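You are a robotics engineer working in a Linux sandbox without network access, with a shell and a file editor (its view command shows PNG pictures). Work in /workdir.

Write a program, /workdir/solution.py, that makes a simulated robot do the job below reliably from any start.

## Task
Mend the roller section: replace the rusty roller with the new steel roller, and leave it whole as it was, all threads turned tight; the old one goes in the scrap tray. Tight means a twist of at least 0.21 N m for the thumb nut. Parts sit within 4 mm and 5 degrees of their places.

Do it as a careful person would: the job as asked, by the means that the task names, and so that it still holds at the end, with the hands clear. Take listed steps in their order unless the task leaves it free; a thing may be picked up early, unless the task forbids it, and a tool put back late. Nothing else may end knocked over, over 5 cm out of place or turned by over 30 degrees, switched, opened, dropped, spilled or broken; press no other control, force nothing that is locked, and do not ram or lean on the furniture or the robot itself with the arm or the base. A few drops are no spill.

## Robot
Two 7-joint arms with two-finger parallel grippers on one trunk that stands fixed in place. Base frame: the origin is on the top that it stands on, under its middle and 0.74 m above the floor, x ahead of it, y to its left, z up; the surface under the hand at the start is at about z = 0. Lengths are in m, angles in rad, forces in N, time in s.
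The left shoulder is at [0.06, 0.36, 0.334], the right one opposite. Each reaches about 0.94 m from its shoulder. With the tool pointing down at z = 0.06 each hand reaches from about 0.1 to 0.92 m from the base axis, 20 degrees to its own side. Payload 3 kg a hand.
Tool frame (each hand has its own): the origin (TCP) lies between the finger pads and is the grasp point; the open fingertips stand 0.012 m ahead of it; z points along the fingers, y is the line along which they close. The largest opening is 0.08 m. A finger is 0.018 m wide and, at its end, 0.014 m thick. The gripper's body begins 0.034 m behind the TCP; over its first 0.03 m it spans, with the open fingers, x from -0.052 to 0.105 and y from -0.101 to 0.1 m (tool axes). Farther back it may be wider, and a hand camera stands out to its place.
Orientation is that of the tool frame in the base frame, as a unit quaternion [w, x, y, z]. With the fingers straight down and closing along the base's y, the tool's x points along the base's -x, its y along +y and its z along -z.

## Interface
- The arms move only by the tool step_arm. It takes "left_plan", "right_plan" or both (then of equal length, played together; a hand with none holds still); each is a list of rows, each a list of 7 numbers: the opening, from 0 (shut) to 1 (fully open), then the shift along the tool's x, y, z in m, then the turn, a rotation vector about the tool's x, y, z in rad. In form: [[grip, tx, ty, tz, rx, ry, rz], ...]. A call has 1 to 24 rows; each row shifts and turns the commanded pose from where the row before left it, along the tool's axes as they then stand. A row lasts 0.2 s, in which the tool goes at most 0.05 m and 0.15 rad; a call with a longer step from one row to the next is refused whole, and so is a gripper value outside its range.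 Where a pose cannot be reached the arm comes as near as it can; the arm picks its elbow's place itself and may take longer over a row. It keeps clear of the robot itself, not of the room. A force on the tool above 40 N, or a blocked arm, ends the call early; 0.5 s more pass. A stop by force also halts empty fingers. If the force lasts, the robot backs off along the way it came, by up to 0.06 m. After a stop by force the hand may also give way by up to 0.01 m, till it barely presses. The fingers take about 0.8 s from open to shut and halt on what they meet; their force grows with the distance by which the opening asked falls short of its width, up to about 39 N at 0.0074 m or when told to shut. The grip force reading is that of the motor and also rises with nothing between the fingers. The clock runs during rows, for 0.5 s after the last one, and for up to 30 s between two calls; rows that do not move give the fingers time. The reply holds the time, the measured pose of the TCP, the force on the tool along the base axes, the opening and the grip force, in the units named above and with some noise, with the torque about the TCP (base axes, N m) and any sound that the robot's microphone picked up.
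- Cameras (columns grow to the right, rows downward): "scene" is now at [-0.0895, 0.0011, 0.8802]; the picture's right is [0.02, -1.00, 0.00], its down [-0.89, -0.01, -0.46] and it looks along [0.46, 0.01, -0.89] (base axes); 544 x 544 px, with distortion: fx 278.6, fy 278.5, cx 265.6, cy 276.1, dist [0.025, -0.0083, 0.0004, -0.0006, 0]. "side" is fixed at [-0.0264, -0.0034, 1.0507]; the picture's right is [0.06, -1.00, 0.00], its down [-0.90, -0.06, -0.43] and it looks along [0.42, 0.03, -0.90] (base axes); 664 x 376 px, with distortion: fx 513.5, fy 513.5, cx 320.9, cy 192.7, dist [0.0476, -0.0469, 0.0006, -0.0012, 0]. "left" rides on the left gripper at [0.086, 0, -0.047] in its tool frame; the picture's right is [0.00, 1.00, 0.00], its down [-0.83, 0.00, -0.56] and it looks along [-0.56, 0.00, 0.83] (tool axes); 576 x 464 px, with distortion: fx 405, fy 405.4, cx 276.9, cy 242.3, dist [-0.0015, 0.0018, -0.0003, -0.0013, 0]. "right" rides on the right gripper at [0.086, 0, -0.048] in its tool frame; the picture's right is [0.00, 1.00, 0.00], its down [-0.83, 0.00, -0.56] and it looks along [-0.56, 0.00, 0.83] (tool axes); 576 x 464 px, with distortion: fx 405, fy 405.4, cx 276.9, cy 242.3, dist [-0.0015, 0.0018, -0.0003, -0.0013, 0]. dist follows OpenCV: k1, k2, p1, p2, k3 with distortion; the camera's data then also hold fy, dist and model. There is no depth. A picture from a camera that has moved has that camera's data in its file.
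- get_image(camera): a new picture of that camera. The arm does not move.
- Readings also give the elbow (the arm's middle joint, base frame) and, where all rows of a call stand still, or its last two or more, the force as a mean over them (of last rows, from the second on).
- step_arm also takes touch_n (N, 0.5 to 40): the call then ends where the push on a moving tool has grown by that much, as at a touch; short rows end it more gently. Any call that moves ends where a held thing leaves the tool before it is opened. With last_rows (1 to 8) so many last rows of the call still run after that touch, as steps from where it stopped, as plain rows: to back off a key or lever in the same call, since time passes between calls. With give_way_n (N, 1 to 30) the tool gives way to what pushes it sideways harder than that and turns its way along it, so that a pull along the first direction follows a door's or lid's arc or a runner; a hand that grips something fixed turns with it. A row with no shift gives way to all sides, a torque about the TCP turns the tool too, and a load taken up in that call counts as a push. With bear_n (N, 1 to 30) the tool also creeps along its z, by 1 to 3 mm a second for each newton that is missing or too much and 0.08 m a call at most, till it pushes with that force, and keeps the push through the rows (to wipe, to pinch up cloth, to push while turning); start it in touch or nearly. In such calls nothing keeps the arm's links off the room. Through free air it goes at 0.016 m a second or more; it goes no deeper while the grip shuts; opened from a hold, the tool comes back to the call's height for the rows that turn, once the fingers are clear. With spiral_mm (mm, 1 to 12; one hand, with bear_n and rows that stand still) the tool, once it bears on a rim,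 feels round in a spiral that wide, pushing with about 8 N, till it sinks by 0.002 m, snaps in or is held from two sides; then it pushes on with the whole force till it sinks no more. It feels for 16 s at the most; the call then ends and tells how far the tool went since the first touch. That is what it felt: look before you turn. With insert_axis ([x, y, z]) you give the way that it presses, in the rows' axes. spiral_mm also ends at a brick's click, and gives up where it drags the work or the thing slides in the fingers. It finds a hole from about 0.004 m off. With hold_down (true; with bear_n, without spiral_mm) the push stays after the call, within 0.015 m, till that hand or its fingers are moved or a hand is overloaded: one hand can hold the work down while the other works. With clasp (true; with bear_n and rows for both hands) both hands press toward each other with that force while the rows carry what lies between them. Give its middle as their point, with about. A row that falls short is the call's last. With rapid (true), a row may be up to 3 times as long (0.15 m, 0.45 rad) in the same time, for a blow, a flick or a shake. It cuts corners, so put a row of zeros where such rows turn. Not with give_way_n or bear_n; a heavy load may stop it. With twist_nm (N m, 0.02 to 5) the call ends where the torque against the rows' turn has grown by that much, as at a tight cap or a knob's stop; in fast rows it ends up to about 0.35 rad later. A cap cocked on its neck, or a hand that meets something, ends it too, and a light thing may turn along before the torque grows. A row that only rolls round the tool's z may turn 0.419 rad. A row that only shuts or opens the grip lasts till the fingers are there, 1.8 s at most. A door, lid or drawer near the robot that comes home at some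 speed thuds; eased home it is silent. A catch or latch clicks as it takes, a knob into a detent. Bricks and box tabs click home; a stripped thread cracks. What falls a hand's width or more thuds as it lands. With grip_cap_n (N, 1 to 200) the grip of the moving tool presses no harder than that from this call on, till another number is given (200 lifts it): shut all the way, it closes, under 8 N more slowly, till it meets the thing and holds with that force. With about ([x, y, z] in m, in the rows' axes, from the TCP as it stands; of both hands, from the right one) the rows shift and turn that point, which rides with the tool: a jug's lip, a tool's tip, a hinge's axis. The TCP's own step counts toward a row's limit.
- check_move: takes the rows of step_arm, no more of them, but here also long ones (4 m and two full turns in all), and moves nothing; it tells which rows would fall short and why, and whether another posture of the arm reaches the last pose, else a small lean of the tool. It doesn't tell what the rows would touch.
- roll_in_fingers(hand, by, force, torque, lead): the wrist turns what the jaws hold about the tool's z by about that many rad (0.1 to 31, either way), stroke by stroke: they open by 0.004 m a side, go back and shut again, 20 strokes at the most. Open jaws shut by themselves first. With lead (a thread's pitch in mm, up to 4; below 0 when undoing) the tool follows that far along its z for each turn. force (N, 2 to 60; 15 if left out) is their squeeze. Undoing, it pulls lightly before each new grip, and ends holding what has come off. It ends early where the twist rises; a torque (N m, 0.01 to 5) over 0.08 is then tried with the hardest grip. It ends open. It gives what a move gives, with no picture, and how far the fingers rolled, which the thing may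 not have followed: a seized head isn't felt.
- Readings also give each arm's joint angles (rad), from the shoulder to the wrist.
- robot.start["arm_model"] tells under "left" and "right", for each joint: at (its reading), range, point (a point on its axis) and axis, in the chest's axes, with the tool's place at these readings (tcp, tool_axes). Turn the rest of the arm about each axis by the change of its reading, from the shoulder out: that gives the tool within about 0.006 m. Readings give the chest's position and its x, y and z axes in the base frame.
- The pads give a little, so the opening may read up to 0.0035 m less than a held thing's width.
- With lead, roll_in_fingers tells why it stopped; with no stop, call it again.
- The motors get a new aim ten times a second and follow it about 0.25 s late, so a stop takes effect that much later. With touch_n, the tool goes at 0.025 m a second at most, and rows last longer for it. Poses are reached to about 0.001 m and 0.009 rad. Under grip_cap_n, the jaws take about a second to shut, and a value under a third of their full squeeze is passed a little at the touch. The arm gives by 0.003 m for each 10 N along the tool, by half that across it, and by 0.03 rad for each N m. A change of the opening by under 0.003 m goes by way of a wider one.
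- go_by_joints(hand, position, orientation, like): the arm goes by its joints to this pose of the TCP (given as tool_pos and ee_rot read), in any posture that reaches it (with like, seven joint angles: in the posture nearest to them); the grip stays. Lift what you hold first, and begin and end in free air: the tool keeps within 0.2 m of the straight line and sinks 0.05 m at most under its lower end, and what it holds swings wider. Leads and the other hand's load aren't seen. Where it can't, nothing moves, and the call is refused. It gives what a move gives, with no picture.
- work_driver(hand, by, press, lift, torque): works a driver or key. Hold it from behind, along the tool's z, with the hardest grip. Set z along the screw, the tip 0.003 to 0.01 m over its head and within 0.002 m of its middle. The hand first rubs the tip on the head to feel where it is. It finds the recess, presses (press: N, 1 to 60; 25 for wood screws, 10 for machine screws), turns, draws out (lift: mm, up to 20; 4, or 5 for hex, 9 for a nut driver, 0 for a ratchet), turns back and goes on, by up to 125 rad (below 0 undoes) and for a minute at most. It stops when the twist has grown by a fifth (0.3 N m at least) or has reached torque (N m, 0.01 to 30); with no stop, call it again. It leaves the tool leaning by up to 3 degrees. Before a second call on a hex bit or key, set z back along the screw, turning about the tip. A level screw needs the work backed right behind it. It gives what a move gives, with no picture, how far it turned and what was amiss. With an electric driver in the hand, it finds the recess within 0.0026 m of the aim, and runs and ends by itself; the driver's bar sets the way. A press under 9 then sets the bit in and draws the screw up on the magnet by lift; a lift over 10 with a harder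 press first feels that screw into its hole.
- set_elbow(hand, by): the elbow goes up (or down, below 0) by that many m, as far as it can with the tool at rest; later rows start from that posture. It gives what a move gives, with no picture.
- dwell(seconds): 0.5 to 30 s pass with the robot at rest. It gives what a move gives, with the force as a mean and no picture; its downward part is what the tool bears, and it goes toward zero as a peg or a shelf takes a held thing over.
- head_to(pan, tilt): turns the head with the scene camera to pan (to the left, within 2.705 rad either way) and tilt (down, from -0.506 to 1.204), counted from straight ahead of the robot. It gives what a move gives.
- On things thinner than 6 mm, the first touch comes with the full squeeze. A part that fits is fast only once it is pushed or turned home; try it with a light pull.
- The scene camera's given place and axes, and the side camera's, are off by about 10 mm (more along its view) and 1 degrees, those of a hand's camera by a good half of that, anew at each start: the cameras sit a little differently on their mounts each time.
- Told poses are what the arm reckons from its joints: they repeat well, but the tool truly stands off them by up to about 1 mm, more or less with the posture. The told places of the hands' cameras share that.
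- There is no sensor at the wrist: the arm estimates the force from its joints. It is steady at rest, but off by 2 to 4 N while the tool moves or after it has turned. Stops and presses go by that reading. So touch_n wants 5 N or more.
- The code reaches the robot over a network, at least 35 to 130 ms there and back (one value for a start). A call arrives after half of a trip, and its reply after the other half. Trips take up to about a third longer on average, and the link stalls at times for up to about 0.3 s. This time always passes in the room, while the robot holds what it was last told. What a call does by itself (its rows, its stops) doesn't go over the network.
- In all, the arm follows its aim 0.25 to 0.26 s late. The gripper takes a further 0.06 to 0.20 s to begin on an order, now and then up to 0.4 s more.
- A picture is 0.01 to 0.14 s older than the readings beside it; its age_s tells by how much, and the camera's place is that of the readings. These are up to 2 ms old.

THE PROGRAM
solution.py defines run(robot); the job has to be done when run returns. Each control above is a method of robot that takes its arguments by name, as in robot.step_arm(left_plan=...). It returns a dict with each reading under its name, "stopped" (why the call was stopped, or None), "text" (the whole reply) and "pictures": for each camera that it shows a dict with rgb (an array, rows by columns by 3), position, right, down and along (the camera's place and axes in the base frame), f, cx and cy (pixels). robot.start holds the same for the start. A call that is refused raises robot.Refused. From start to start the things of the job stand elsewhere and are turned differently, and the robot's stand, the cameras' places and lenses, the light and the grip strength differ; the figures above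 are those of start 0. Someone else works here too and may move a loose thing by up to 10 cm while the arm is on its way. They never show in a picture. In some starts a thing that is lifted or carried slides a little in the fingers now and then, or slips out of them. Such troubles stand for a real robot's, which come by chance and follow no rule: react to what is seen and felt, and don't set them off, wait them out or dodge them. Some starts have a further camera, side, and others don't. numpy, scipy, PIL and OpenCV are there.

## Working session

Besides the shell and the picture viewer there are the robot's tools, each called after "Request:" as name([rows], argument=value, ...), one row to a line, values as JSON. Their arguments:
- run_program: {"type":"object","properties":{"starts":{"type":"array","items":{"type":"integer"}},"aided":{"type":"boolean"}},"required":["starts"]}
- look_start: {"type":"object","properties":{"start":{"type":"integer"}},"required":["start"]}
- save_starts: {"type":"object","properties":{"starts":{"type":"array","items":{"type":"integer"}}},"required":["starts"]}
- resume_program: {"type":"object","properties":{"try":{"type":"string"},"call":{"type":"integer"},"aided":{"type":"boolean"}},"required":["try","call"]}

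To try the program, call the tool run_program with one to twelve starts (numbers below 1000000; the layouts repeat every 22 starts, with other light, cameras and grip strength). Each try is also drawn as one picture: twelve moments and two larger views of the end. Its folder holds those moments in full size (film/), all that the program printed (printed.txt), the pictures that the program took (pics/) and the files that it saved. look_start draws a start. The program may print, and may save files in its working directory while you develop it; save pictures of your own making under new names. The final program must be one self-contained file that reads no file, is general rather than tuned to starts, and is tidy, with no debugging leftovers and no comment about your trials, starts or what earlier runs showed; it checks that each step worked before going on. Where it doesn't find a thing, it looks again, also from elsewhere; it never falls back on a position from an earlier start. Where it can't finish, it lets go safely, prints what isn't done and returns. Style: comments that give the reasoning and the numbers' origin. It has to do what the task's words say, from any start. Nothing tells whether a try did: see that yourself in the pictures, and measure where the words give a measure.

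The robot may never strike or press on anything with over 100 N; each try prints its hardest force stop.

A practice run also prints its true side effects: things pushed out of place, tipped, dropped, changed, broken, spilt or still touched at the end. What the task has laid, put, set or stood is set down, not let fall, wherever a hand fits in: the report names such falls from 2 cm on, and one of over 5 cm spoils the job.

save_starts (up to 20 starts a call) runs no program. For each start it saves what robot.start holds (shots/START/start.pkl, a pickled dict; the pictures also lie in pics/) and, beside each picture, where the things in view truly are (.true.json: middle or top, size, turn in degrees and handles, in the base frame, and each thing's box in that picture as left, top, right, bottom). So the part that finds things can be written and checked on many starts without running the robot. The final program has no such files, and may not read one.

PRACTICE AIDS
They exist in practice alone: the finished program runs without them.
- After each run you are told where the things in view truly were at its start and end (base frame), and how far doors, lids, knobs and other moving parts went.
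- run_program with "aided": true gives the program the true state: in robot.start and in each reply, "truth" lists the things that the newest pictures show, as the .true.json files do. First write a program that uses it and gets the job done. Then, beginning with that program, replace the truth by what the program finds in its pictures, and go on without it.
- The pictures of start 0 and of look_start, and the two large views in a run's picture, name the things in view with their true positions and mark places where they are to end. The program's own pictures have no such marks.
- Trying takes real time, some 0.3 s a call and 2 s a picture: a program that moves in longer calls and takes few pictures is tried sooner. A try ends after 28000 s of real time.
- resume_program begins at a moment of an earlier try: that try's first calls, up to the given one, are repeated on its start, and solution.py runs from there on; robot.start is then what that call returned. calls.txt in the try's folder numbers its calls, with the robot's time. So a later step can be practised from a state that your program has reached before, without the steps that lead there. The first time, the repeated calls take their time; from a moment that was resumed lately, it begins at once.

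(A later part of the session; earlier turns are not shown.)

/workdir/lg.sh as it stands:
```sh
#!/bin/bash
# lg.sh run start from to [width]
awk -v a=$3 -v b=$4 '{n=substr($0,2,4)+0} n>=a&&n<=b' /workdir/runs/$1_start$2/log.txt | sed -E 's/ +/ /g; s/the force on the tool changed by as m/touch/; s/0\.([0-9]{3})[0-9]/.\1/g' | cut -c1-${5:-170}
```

View /workdir/runs/050_start359/film.png

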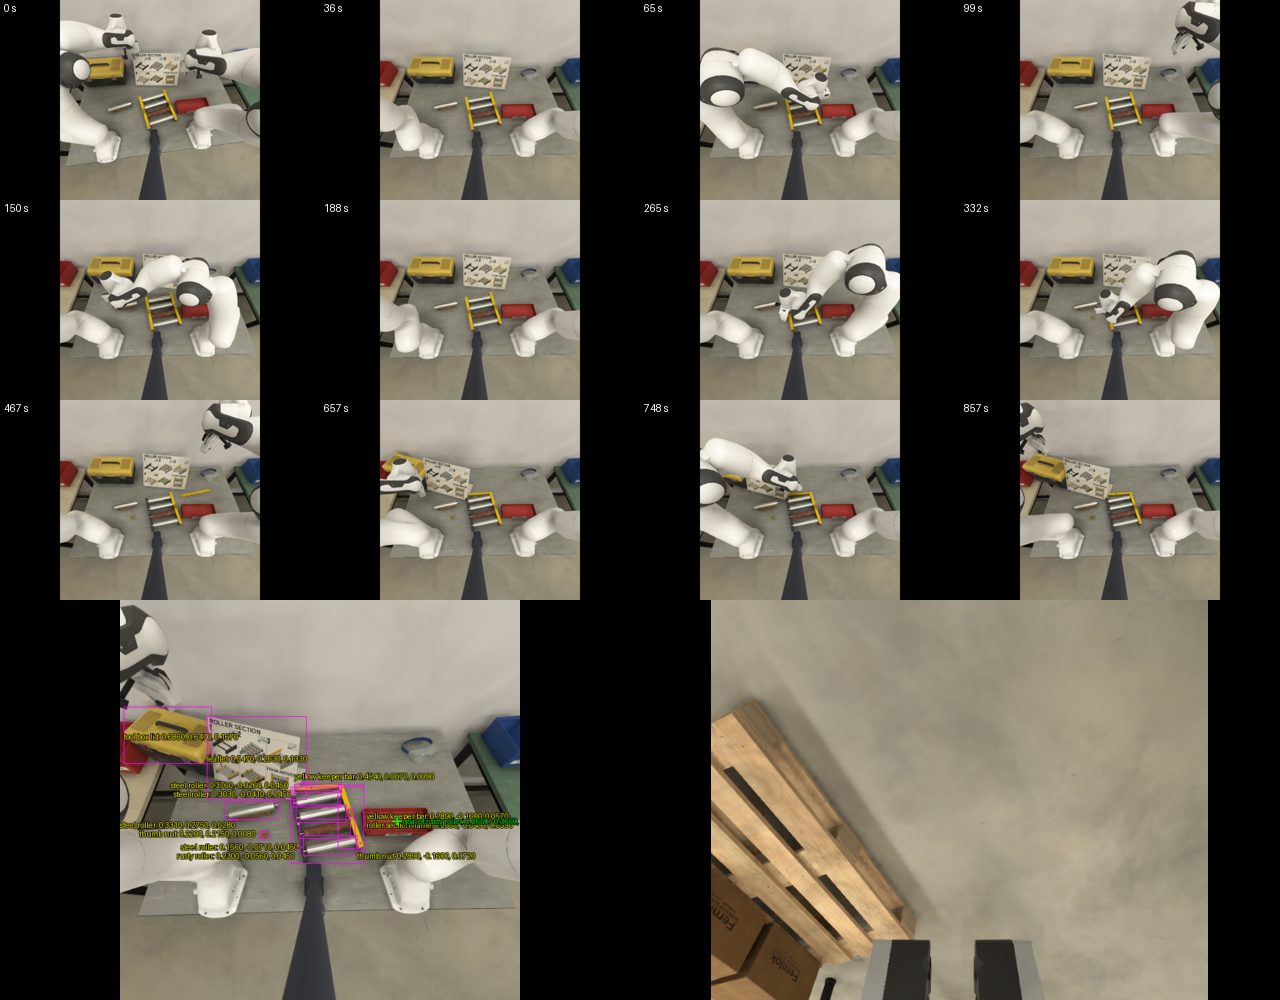

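```bash
cd /workdir; for s in 368 357; do echo "### $s"; grep "===" runs/050_start$s/log.txt | cut -c1-130 | sed -E 's/ +/ /g'; ./lg.sh 050 $s 0 3000 170 | grep -v unreach | tac | awk '{print} /=== DROP/{exit}' | tac | head -34; done; echo; grep -E "===|limi" runs/050_start372/log.txt | cut -c1-130 | sed -E 's/ +/ /g'; ./lg.sh 050 364 290 330 170 | grep -v unreach
```

```text
### 368
[ 367 702] === DROP new roller hand [0.212 0.131 0.126 0. 0. 4.732] uv [-0.037 0.095 0.125]
[ 423 810] === RECOVERED in 162 s
[ 427 819] === DROP new roller hand [0.338 0.03 0.124 0.006 0. 3.082] uv [ 0.088 -0.009 0.124]
[ 468 922] === RECOVERED in 113 s
[ 473 935] === DROP new roller hand [ 0.211 0.132 0.125 0.003 -0. 4.728] uv [-0.038 0.095 0.125]
[ 543 1060] === RECOVERED in 137 s
[ 552 1078] === DROP new roller hand [0.285 0.039 0.115 0.007 0.002 3.774] uv [0.035 0.001 0.116]
[ 552 1078] === DROP new roller hand [0.285 0.039 0.115 0.007 0.002 3.774] uv [0.035 0.001 0.116]
[ 552 1078] Trouble: forced drop.
[ 552 1078] recover right
[ 557 1083] measure new roller 0.00 [ .246 .011 .017 -0. -.000 0.624 ] d [ 2.1 3.5 -2.2 -0. -0.5 -5.1] ERR [-42.1 -25.2 -27.2] -55.2 tilt 0 | 0:8/44 1:1/10 2:6/43 3:3/11 
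[ 557 1083] best_fit new roller 0.91 [.193 .028 .044 0. .254 1.3093] ERR [-1.2 1.3 -0.8] 0.0 tilt 33
[ 560 1097] measure new roller 0.91 [.193 .027 0.044 0. .247 1.3126] d [ 0.1 -0.5 -0.2 0. -7.1 3.3] ERR [-1.2 0.8 -1. ] 0.2 tilt 33 | 0:54/60 1:14/14 2:65/65 3:7/10 4:4/6
[ 564 1107] measure frame 0.75 [.250 .037 0. .001 .000 .011] d [0.2 0.1 0.4 0.6 0.7 0.1] ERR [-0.6 0.9 0. ] -0.3 tilt 0 | 0:36/47 2:25/68 3:6/8 5:1/2 6:46/46 7:0/14 8:52/
[ 564 1107] best_fit frame 0.76 [.250 .037 0. .000 .000 .011] ERR [-0.6 0.9 0. ] -0.3 tilt 0
[ 568 1124] measure new roller 0.00 [0.254 0.014 .019 .000 .001 0.589 ] d [ 8.9 5.5 -0.7 -0. 1.2 -39.9] ERR [-35. -23. -25.3] -57.3 tilt 0 | 0:10/44 1:1/9 2:7/42 3:1/11 4
[ 568 1124] best_fit new roller 0.93 [.193 .028 .044 0. .252 1.3079] ERR [-1.2 1.4 -0.8] -0.1 tilt 33
[ 571 1138] measure new roller 0.92 [.193 .027 0.044 0. .245 1.3126] d [ 0. -0.5 -0.2 0. -6.5 4.7] ERR [-1.2 0.9 -1. ] 0.2 tilt 33 | 0:54/60 1:15/15 2:65/65 3:8/10 4:4/6 
[ 571 1138] draw_out new roller right
[ 571 1138] drag new roller right
[ 571 1138] ways_out new roller 12 [[0.015, -0.026, 0.0], [0.029, -0.008, 0.0]]
[ 574 1145] measure new roller 0.92 [.194 .028 .044 0. .257 1.3131] d [ 0.3 0.2 0.7 -0. 11.8 0.5] ERR [-0.9 1.1 -0.2] 0.2 tilt 33 | 0:85/104 1:19/20 2:100/100 4:7/7
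[ 581 1152] stop: touch z .081 F [1.2, 1.1, 1.6] grip 0.0 32.3
[ 588 1162] measure new roller 0.51 [ .199 .003 .022 -0. 0.34 1.392 ] d [-10.6 -1.6 -22.6 -0. 82.4 78.9] ERR [ 8.5 -4.3 -25.8] 5.8 tilt 44 | 0:35/58 1:7/13 2:8/56 3:1/1 4
[ 588 1162] best_fit new roller 0.65 [.191 .012 .052 0. 0.003 1.3051] ERR [0.1 4.7 4.3] 0.8 tilt 44
[ 591 1177] measure new roller 0.67 [.190 .012 .048 0. .014 1.3247] d [-0.3 -0.4 -3.5 0. 11.7 19.6] ERR [-0.2 4.3 0.8] 1.9 tilt 44 | 0:34/53 1:11/16 2:60/61 3:0/2 4:3/10
[ 591 1177] best_fit new roller 0.83 [.190 .008 .046 0. .251 1.2951] ERR [-0.8 0.9 -1.8] 0.2 tilt 44
[ 595 1199] measure frame 0.76 [.250 .037 .000 .001 0.001 .011] d [-0. -0.2 0.1 0.5 0.3 0.4] ERR [-0.6 0.7 0.1] -0.3 tilt 0 | 0:36/48 2:30/67 3:7/10 5:0/2 6:56/56 7:2/14 
[ 595 1199] best_fit frame 0.76 [.250 .037 .000 .000 .000 .011] ERR [-0.6 0.7 0.1] -0.3 tilt 0
[ 599 1219] measure new roller 0.48 [ .199 0.004 .023 -.000 .369 1.3983] d [-10.2 -1.1 -21.1 0. 111.5 85.3] ERR [ 8.9 -4. -24.2] 6.1 tilt 44 | 0:33/58 1:7/13 2:11/59 3:1/
[ 599 1219] best_fit new roller 0.81 [ .294 -.114 0.02 -0. .000 1.5612] ERR [ 5.2 -151.9 -25. ] -1.5 tilt 0
[ 603 1244] measure new roller 0.41 [ .297 -.112 .016 0. .001 1.5656] d [ 2.9 2. -3.1 0. 0.5 4.4] ERR [ 8.1 -149.8 -28.1] -1.3 tilt 0 | 0:18/35 2:19/31 3:1/8 5:0/5
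[ 603 1244] best_fit new roller 0.53 [ .184 -0.192 .018 0. .001 1.5686] ERR [ -6.6 -200. -29.9] 15.9 tilt 44
[ 607 1266] measure new roller 0.49 [ .200 -.186 .018 0. .000 1.5689] d [16.5 5.2 0.7 -0. -0.9 0.3] ERR [ 9.9 -194.8 -29.1] 15.9 tilt 44 | 0:7/36 2:29/34 3:1/8 5:2/2
[ 607 1266] best_fit new roller 0.64 [ .231 -.268 .055 0. .003 1.5719] ERR [ 40.7 -276.6 7.9] 16.1 tilt 44
[ 610 1288] best_fit new roller 0.86 [.191 .008 .045 0. .286 1.2973] ERR [ 0.1 0.8 -2.9] 0.3 tilt 44
[ 613 1300] measure new roller 0.87 [.190 .008 .046 0. .267 1.294 ] d [ -0.8 0.1 1.4 0. -18.8 -3.3] ERR [-0.7 0.9 -1.5] 0.1 tilt 44 | 0:53/59 1:14/14 2:57/60 3:0/2 4:4/6
[ 613 1300] draw_out new roller right
[ 613 1300] drag new roller right
[ 613 1300] ways_out new roller 3 [[0.015, -0.026, 0.0], [0.029, -0.008, 0.0]]
[ 616 1306] measure new roller 0.90 [ .190 .009 .047 -0. .288 1.2946] d [ 0.4 0.6 0.9 -0. 20.6 0.6] ERR [-0.3 1.5 -0.5] 0.2 tilt 44 | 0:76/88 1:19/19 2:92/98 4:5/7
### 357
[ 178 363] === DROP keeper hand [ 0.404 0.057 0.115 0.008 0.002 -0.526] uv [0.018 0.003 0.114]
[ 245 490] === RECOVERED in 164 s
[ 249 497] === DROP keeper hand [ 0.395 0.006 0.125 -0.003 0.001 -0.786] uv [ 0.019 -0.048 0.125]
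[ 249 497] === DROP keeper hand [ 0.395 0.006 0.125 -0.003 0.001 -0.786] uv [ 0.019 -0.048 0.125]
[ 249 497] Trouble: forced drop.
[ 249 497] recover right
[ 255 507] measure keeper 0.00 [ 0.39 .010 0.007 0. 0. -.785] d [0. 0. 0. 0. 0. 0.] ERR [ 27. 65.8 -50. ] -34.0 tilt 0 | 0:0/54 2:0/5
[ 255 507] best_fit keeper 0.68 [ .396 -0.102 .053 -.030 -.313 1.9283] ERR [-16.9 25. -3.6] -58.5 tilt 80
[ 258 532] measure keeper 0.62 [ 0.394 -.097 0.049 .089 -.325 1.9237] d [ -2. 4.8 -4.3 120.4 -12.2 -4.6] ERR [-19. 29.8 -8. ] -58.8 tilt 80 | 0:153/167 2:0/8 4:0/8 6:2/4
[ 258 532] best_fit keeper 0.72 [ .419 -.169 .019 0.042 -.240 1.9601] ERR [ 6.3 -42.7 -37.3] -56.7 tilt 80
[ 261 555] measure keeper 0.32 [ .421 -.165 .022 .041 -.256 1.9288] d [ 2.3 4.4 2.4 -0.9 -15.8 -31.3] ERR [ 8.6 -38.3 -34.9] -58.5 tilt 80 | 0:110/141 2:0/8 4:0/8
[ 261 555] best_fit keeper 0.63 [ 0.41 -.120 0.011 1.5708 -0. 1.9195] ERR [ -3. 6.7 -46. ] -59.0 tilt 80
[ 264 575] best_fit keeper 0.71 [ .389 -.121 .007 -.000 -.007 2.0484] ERR [-23.9 5.4 -49.4] -51.6 tilt 80
[ 267 588] measure keeper 0.44 [ .385 -.114 0.012 -.000 -.009 2.054 ] d [-4.1 6.6 4.4 -0.5 -2.5 5.6] ERR [-27.9 12.1 -45. ] -51.3 tilt 80 | 0:93/151 2:0/8 4:1/8
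[ 267 588] best_fit keeper 0.59 [ 0.423 -0.176 .024 .009 -.288 1.9414] ERR [ 10. -49. -32.4] -57.8 tilt 80
[ 270 615] measure keeper 0.34 [ .411 -.120 .019 .066 -0.308 1.929 ] d [-11.8 55.6 -5.4 57.1 -19.9 -12.4] ERR [ -1.8 6.5 -37.8] -58.5 tilt 80 | 0:21/138 2:0/8 4:0/8 6:0/8
[ 270 615] best_fit keeper 0.64 [ 0.41 -.119 .010 1.5708 -0. 1.9182] ERR [ -3. 7.1 -46.1] -59.1 tilt 80
[ 273 638] measure keeper 0.57 [ .409 -.120 0.011 1.5708 0. 1.9221] d [-0.5 -0.9 0. 0. 0. 3.9] ERR [ -3.5 6.2 -46. ] -58.9 tilt 80 | 0:166/166 2:3/6 4:1/8 6:4/8
[ 273 638] best_fit keeper 0.60 [ .409 -.117 .002 -.012 -.326 1.9307] ERR [ -3.9 9.5 -54.6] -58.4 tilt 80
[ 273 638] overview right
[ 280 667] head_matches keeper [ 0.45 -0.14 1.76] ERR [ 36. -17. -50.] -68.2 tilt 80 ; [ 0.57 -0.12 2.8 ] ERR [156. 7. -50.] -8.6 tilt 80
[ 287 686] best_fit keeper 0.49 [ .403 -.118 .039 .000 -0.005 2.0103] ERR [ -9.4 8.3 -17.7] -53.8 tilt 80
[ 290 707] best_fit keeper 0.70 [ .410 -.122 .010 1.5708 -0. 1.9335] ERR [ -2.7 4.8 -46.1] -58.2 tilt 80
[ 302 752] measure keeper 0.58 [ .409 -.122 0.011 1.5708 0. 1.9251] d [-0.5 -0.7 0. 0. 0. -8.3] ERR [ -3.2 4.2 -46. ] -58.7 tilt 80 | 0:166/166 2:0/8 4:2/8 6:4/8
[ 302 752] best_fit keeper 0.60 [ .409 -0.119 .002 -.005 -.313 1.9306] ERR [ -3.8 8. -54.1] -58.4 tilt 80
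[ 305 780] measure keeper 0.65 [ .408 -.117 .004 -0.006 -.318 1.9311] d [-0.3 1.6 1.7 -0.3 -4.9 0.5] ERR [ -4.1 9.7 -52.4] -58.4 tilt 80 | 0:133/137 4:0/9 6:0/8
[ 305 780] best_fit keeper 0.60 [ .410 -.121 .003 -.002 -.307 1.9309] ERR [ -2.7 5.9 -53.9] -58.4 tilt 80
[ 308 805] measure keeper 0.65 [ .408 -.116 .005 -.006 -.315 1.9313] d [-0.5 1.1 0.6 -0.3 3.3 0.3] ERR [ -4.7 10.7 -51.9] -58.3 tilt 80 | 0:133/137 4:0/9 6:0/8
[ 308 805] best_fit keeper 0.60 [ .408 -.117 .002 -.004 -.269 1.9309] ERR [ -4.2 9.5 -54.3] -58.4 tilt 80
[ 319 849] best_fit keeper 0.51 [ .779 0.293 .025 .018 .000 -.024] ERR [416.2 348. -31.5] 9.6 tilt 0
[ 330 884] best_fit keeper 0.88 [ 0.334 .281 .008 .000 -.001 1.9949] ERR [-29. 336.4 -48.7] -54.7 tilt 0
[ 332 893] Not done: ABORT
[ 332 893] END cpu 348

[ 274 559] stop: the force on the tool passed its limi z 0.0154 F [-1.6, -1.9, 2.0] grip 0.0214 42.2
[ 372 714] === DROP new roller hand [ 0.398 -0.452 0.115 0.004 -0.007 1.511] uv [ 0.087 -0.512 0.114]
[ 394 741] === RECOVERED in 98 s
[ 731 1415] === DROP new roller hand [ 0.302 -0.028 0.123 -0.004 0.007 1.504] uv [-0.036 -0.095 0.124]
[ 791 1555] === RECOVERED in 189 s
[ 299 593] grasp rusty roller [ .279 .107 .050 .005 -.000 -4.5467] in [ 0.035 0. -0.005 -0. 0.002 -0. ] gap .039 F 33.2 q [ 2.4 -0.8 -1.9 2.8 -1.5 0.8 -2.7]
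[ 305 604] check_hold rusty roller True 0.99 [35.2 -0. -5.3 -0. 4.9 -0.1] ERR [ 0.3 -0.2 0.5] -0.2 tilt 0 | 0:56/56 2:57/57 3:64/64 5:71/74
[ 306 604] measure scrap tray 0.81 [ .265 -0.166 .019 .000 .000 1.5719] d [ 0.3 -0.2 -0.1 0. 0.3 0.7] ERR [ 0.2 -1. -0.2] 0.1 tilt 0 | 0:154/189
[ 307 605] SAYS left hand out of reach, approached as far as the arm can: row 1 (row 1: joint 1 at its end (1 is at the shoulder); short by 0.015 m and 0.0 rad)
[ 307 605] Trouble: the left arm fell short.
[ 307 605] recover left
[ 308 606] park left
[ 308 606] free_spots rusty roller [ 0.43 0.635 -1.1754] room 0.086
[ 315 625] stop: touch z .025 F [0.4, 1.5, -1.7] grip .039 33.1
[ 316 626] stop: touch z .025 F [-0.7, 0.7, -2.9] grip .039 33.0
[ 323 643] scrap rusty roller -
[ 329 654] measure rusty roller 0.97 [ .430 0.635 .019 -.001 .000 -1.1739] d [ 0.7 -0.8 -0.9 -0. 1.1 8.3] ERR [ 0.2 0. -0.6] -0.3 tilt 0 | 0:69/69 1:14/14 2:69/69 3:14/14
```

```bash
cd /workdir && ls && wc -l src/* && cat mk.sh && cat ed.py
```

```text
__pycache__
cl.py
dbg.py
e1.py
e10.py
e11.py
e12.py
e13.py
e14.py
e15.py
e16.py
e17.py
e18.py
e19.py
e2.py
e20.py
e21.py
e22.py
e3.py
e4.py
e5.py
e6.py
e7.py
e8.py
e9.py
ed.py
ex1.py
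ex10.py
ex11.py
ex12.py
ex13.py
ex14.py
ex15.py
ex2.py
ex3.py
ex4.py
ex5.py
ex6.py
ex7.py
ex8.py
ex9.py
exc.py
fv.py
kin.py
lay.py
lg.sh
lib0.py
lib1.py
lib2.py
mk.sh
mont.py
off.py
pics
prep.py
r323.py
res.py
res2.py
runs
shots
show.py
sol_v10.py
sol_v8.py
solution.py
src
src_old
src_v1
src_v10
src_v2
src_v3
src_v4
src_v5
src_v6
src_v7
src_v8
src_v9
start0
stress.py
stress2.py
t1.py
t10.py
t11.py
t12.py
t13.py
t14.py
t15.py
t16.py
t17.py
t18.py
t19.py
t2.py
t20.py
t21.py
t22.py
t23.py
t24.py
t25.py
t26.py
t27.py
t28.py
t29.py
t3.py
t30.py
t31.py
t32.py
t33.py
t34.py
t35.py
t36.py
t37.py
t38.py
t39.py
t4.py
t40.py
t41.py
t42.py
t43.py
t44.py
t45.py
t46.py
t47.py
t48.py
t49.py
t5.py
t50.py
t51.py
t6.py
t7.py
t8.py
t9.py
tl.py
v
vt.py
x1.py
x2.py
x3.py
   96 src/a_geom.py
  136 src/b_model.py
  277 src/c_vision.py
  224 src/d_arm.py
  111 src/e_things.py
  933 src/f_job.py
 1777 total
#!/bin/bash
cd /workdir; cat src/*.py $@ > solution.py; python3 -m py_compile solution.py && python3 -m pyflakes solution.py 2>/dev/null | grep -v redefinition; wc -l solution.py
def sub(path,*pairs):
    s=open(path).read()
    for a,b in zip(pairs[::2],pairs[1::2]):
        assert s.count(a)==1,(path,s.count(a),a)
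        s=s.replace(a,b)
    open(path,'w').write(s)
def between(path,a,b,new):
    s=open(path).read(); i=s.index(a); j=s.index(b,i+1) if b else len(s)
    open(path,'w').write(s[:i]+new+s[j:])
```

```bash
cd /workdir && cat src/d_*.py
```

```text
# ======== The arms

class Trouble(Exception):
    """A step did not work. Looking again and repeating it may cure that."""


class OutOfReach(Trouble):
    """The arm cannot get there, and has not moved."""


# A hand's pose has its z up and its x the way the camera looks: the tool frame turned over.
OVER = np.diag([-1.0, 1.0, -1.0])
FULL_OPENING = 0.08
# Joint readings, alike for both arms. Folded, the hand swings round high over the bench.
# Stowed, the arm leans away backwards, out of the head camera's view and the other arm's way.
FOLDED = np.array([-1.2, -0.35, 0.0, 2.15, 0.0, 1.34, -0.785])
STOWED = np.array([-2.75, 0.35, 0.0, 1.55, 0.0, 1.24, -0.785])
# Facing, the hands point at each other from 0.2 m apart, 0.42 m over the bench.
FACING = np.array([0.22, -0.32, -0.06, 2.58, 1.67, 1.43, 0.08])
TALL = 0.28  # the leaflet, the tallest thing on the bench, stands 0.27 m high
HIGH = 0.40  # go_by_joints may sink by 0.05 m, and must still pass over it
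TIGHT = 0.32  # N m: half as much again as is asked for, since the arm only estimates its twist
# Distances from the shoulder between which an upright hand can work. Nearer than EASY the upper arm stands
# straight up, two of its axes fall in line, and the hand may wander as it turns.
NEAREST, EASY, FARTHEST = 0.33, 0.45, 0.78
# The wrist is 0.21 m over the hand's point. check_move has it meet the other arm at 0.2 m from that one's shoulder.
WRIST, CROWDED = 0.21 * UP, 0.235


class Arm:
    """One arm, with its last readings."""

    def __init__(self, robot, side):
        self.robot, self.side = robot, side
        self.sign = 1 if side == 'left' else -1
        self.model = robot.start['arm_model'][side]
        self.chest = np.array(robot.start['chest position'])
        self.shoulder = self.chest + self.model['point'][1]
        self.read(robot.start)
        self.opening = min(self.gap, FULL_OPENING)
        self.mount = np.zeros(6)
        self.in_camera = compose(inverse(View(robot.start['pictures'][side], self.mount).told), self.pose)

    def read(self, reply):
        w, x, y, z = reply[self.side + '_ee_rot']
        self.pose = pose_of(reply[self.side + '_tool_pos'], Rotation.from_quat([x, y, z, w]).as_matrix() @ OVER)
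        self.gap = reply[self.side + '_finger_gap']
        self.joints = np.array(reply[self.side + '_joint angles'])
        # The last joint tells which whole turn the yaw is in.
        rough = self.bearing(self.pose) + self.sign * self.joints[6]
        self.pose[5] = rough + wrap(self.pose[5] - rough)

    def bearing(self, place):
        return np.arctan2(place[1] - self.shoulder[1], place[0] - self.shoulder[0])

    def easy_yaw(self, place):
        """The yaw at which the wrist is in the middle of its range of 2.86 rad either way."""
        return self.bearing(place) + self.sign * np.mean(self.model['range'][6])

    def wound(self, pose):
        """The same pose, in that whole turn of its yaw which the wrist can take."""
        easy = self.easy_yaw(pose)
        return np.r_[pose[:5], easy + wrap(pose[5] - easy)]

    def facing(self, pose, askew=0.0):
        """Of the two yaws along a long thing, or askew to it, the one that has the camera on the shoulder's side."""
        bearing = self.bearing(pose)
        return bearing + wrap(pose[5] + askew - bearing, np.pi)

    def strain(self, place):
        """How far the place lies out of easy reach."""
        span = apart(place, self.shoulder)
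        return abs(span - np.clip(span, NEAREST, FARTHEST)) + 0.2 * np.maximum(EASY - span, 0)

    def twisted(self):
        """True if the upper arm has rolled over in passing the upright. The shoulder then soon meets its ends."""
        return abs(self.joints[2]) > 1.2

    def retreat(self, place):
        """The shift that would take a wrist at this place clear of the other arm's shoulder."""
        away = (place[:3] - self.shoulder * [1, -1, 1]) * FLAT
        return away * max(CROWDED / np.linalg.norm(away) - 1, 0)

    def awkward(self, pose):
        """The strain of a hand's pose. It is the wrist that counts, so leaning helps at the limits."""
        wrist = point(pose, WRIST)
        return self.strain(wrist) + np.linalg.norm(self.retreat(wrist)) + 0.05 * np.hypot(*pose[3:5])

    def effort(self, pose):
        """Of poses that are otherwise as easy, the one with the wrist less wound up is the better."""
        return self.awkward(pose) + 0.005 * abs(wrap(pose[5] - self.easy_yaw(pose)))

    def drawn_in(self, pose):
        """The nearest pose that is in reach even from high up, where the reach is 3 cm shorter."""
        return moved(pose, -max(apart(pose, self.shoulder) - FARTHEST + 0.03, 0) * heading(self.bearing(pose)))

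    def rows(self, way, step, rate):
        """Rows for step_arm that pass through these poses, each at most step long and turning by at most rate."""
        rows, last = [], self.pose
        for start, goal in zip([self.pose] + way, way):
            change = goal - start
            count = int(max(np.linalg.norm(change[:3]) / step, np.linalg.norm(change[3:]) / rate)) + 1
            for k in range(1, count + 1):
                pose = start + change * k / count
                tool = rotation(last) @ OVER
                twist = Rotation.from_matrix(tool.T @ rotation(pose) @ OVER).as_rotvec()
                rows.append([self.opening / FULL_OPENING, *((pose[:3] - last[:3]) @ tool), *twist])
                last = pose
        return rows

    def play(self, rows, **stops):
        """Returns why the arm stopped early, or None."""
        for k in range(0, len(rows), 24):
            reply = self.robot.step_arm(**{self.side + '_plan': np.array(rows[k:k + 24], float).tolist()}, **stops)
            self.read(reply)
            if reply['stopped']:
                return reply['stopped']

    def reaches(self, way):
        rows = self.rows([self.wound(pose) for pose in way], 1.0, 2.0)
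        try:
            reply = self.robot.check_move(**{self.side + '_plan': np.array(rows, float).tolist()})
        except self.robot.Refused:
            return False
        return 'fall short' not in reply['text']

    def go(self, *way, step=0.04, rate=0.14):
        """Moves through free air, a little under the limits of 0.05 m and 0.15 rad for a row."""
        way = [self.wound(pose) for pose in way]
        stopped = self.play(self.rows(way, step, rate))
        if stopped:
            raise Trouble(f'the {self.side} arm {stopped}')
        if np.linalg.norm(self.pose[:3] - way[-1][:3]) > 0.01:
            raise Trouble(f'the {self.side} arm fell short')

    def shift(self, by):
        """Moves straight, whichever way the hand points."""
        if stopped := self.play(self.rows([moved(self.pose, by)], 0.01, 0.1)):
            raise Trouble(f'the {self.side} arm {stopped}')

    def settle(self, pose):
        """Friction in the joints leaves the hand up to 1 mm and 0.009 rad off: take that out."""
        self.go(pose, step=0.02)
        for _ in range(5):
            miss = self.wound(pose) - self.pose
            if abs(miss[:3]).max() < 0.0003 and abs(miss[5]) < 0.0025:
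                break
            self.go(pose)

    def feel(self, pose, force, step=0.004):
        """Moves slowly toward the pose. True if the hand met something on the way.

        The force is only estimated from the joints, so a stop counts once it repeats at the same place.
        """
        last = np.full(3, np.inf)
        while stopped := self.play(self.rows([self.wound(pose)], step, 0.1), touch_n=force):
            if 'left the tool' in stopped:
                raise Trouble('the part slipped out of the fingers')
            if np.linalg.norm(self.pose[:3] - last) < 0.0015:
                return True
            last = self.pose[:3]
        return False

    def jaws(self, opening):
        self.opening = opening
        self.play([[opening / FULL_OPENING, 0, 0, 0, 0, 0, 0]] * 2)

    def spin(self, opening, yaw, rise=0.0):
        """Sets the jaws, then turns the hand about its own axis, for which a row may take 0.419 rad."""
        self.opening, by = opening, yaw - self.pose[5]
        count, grip = int(abs(by) / 0.41) + 1, opening / FULL_OPENING
        rows = [[grip, 0, 0, 0, 0, 0, 0]] + [[grip, 0, 0, -rise / count, 0, 0, -by / count]] * count
        if stopped := self.play(rows):
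            raise Trouble(f'the {self.side} arm {stopped}')

    def tighten(self, by):
        """Rolls the nut between the fingers on by that angle at most. Returns the angle, and whether it got tight."""
        reply = self.robot.roll_in_fingers(hand=self.side, by=by, force=30, torque=TIGHT, lead=1000 * PITCH)
        self.read(reply)
        self.opening = self.gap
        stopped = reply['stopped'] or ''
        if 'force on the tool' in stopped or 'nothing' in stopped:
            raise Trouble(f'the nut does not turn: {stopped}')
        return reply['fingers rolled'], 'torque asked' in stopped

    def swing(self, joints):
        """Goes to these joint readings, in steps short enough for go_by_joints to accept."""
        start = self.joints
        count = int(abs(joints[0] - start[0]) / 1.25) + 1
        for k in range(1, count + 1):
            posture = start + (joints - start) * k / count
            axes, shift = np.eye(3), np.zeros(3)
            for pivot, axis, angle in zip(self.model['point'], self.model['axis'], posture - self.model['at']):
                joint = turn(np.array(axis) / np.linalg.norm(axis) * angle)
                shift, axes = shift + axes @ (pivot - joint @ pivot), axes @ joint
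            x, y, z, w = Rotation.from_matrix(axes @ np.transpose(self.model['tool_axes'])).as_quat()
            place = axes @ self.model['tcp'] + shift + self.chest
            self.read(self.robot.go_by_joints(hand=self.side, position=place.tolist(),
                                              orientation=[w, x, y, z], like=posture.tolist()))

    def rise(self):
        """Straight up and in to where swing may begin. It need not get there exactly."""
        bearing = self.bearing(self.pose)
        high = level(self.shoulder * FLAT + EASY * heading(bearing) + HIGH * UP, bearing)
        clear = self.drawn_in(at_height(self.pose, max(self.pose[2], TALL + 0.02)))
        self.play(self.rows([clear, high], 0.045, 0.14))

    def face(self, place):
        self.swing(np.r_[np.clip(-self.sign * self.bearing(place), -1.2, 1.2), FOLDED[1:]])

    def stow(self):
        self.swing(FOLDED)
        self.swing(STOWED)

    def look(self):
        """A picture from this hand. Its camera's axes also tell the hand's pose, to one more digit."""
        view = View(self.robot.get_image(camera=self.side)['pictures'][self.side], self.mount)
        view.hand = compose(view.told, self.in_camera)
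        fingers = [Part(box([0, side * (self.gap / 2 + 0.016), 0.011], [0.026, 0.03, 0.05])) for side in (-1, 1)]
        view.hidden_by.append((fingers, view.hand))
        return view
```

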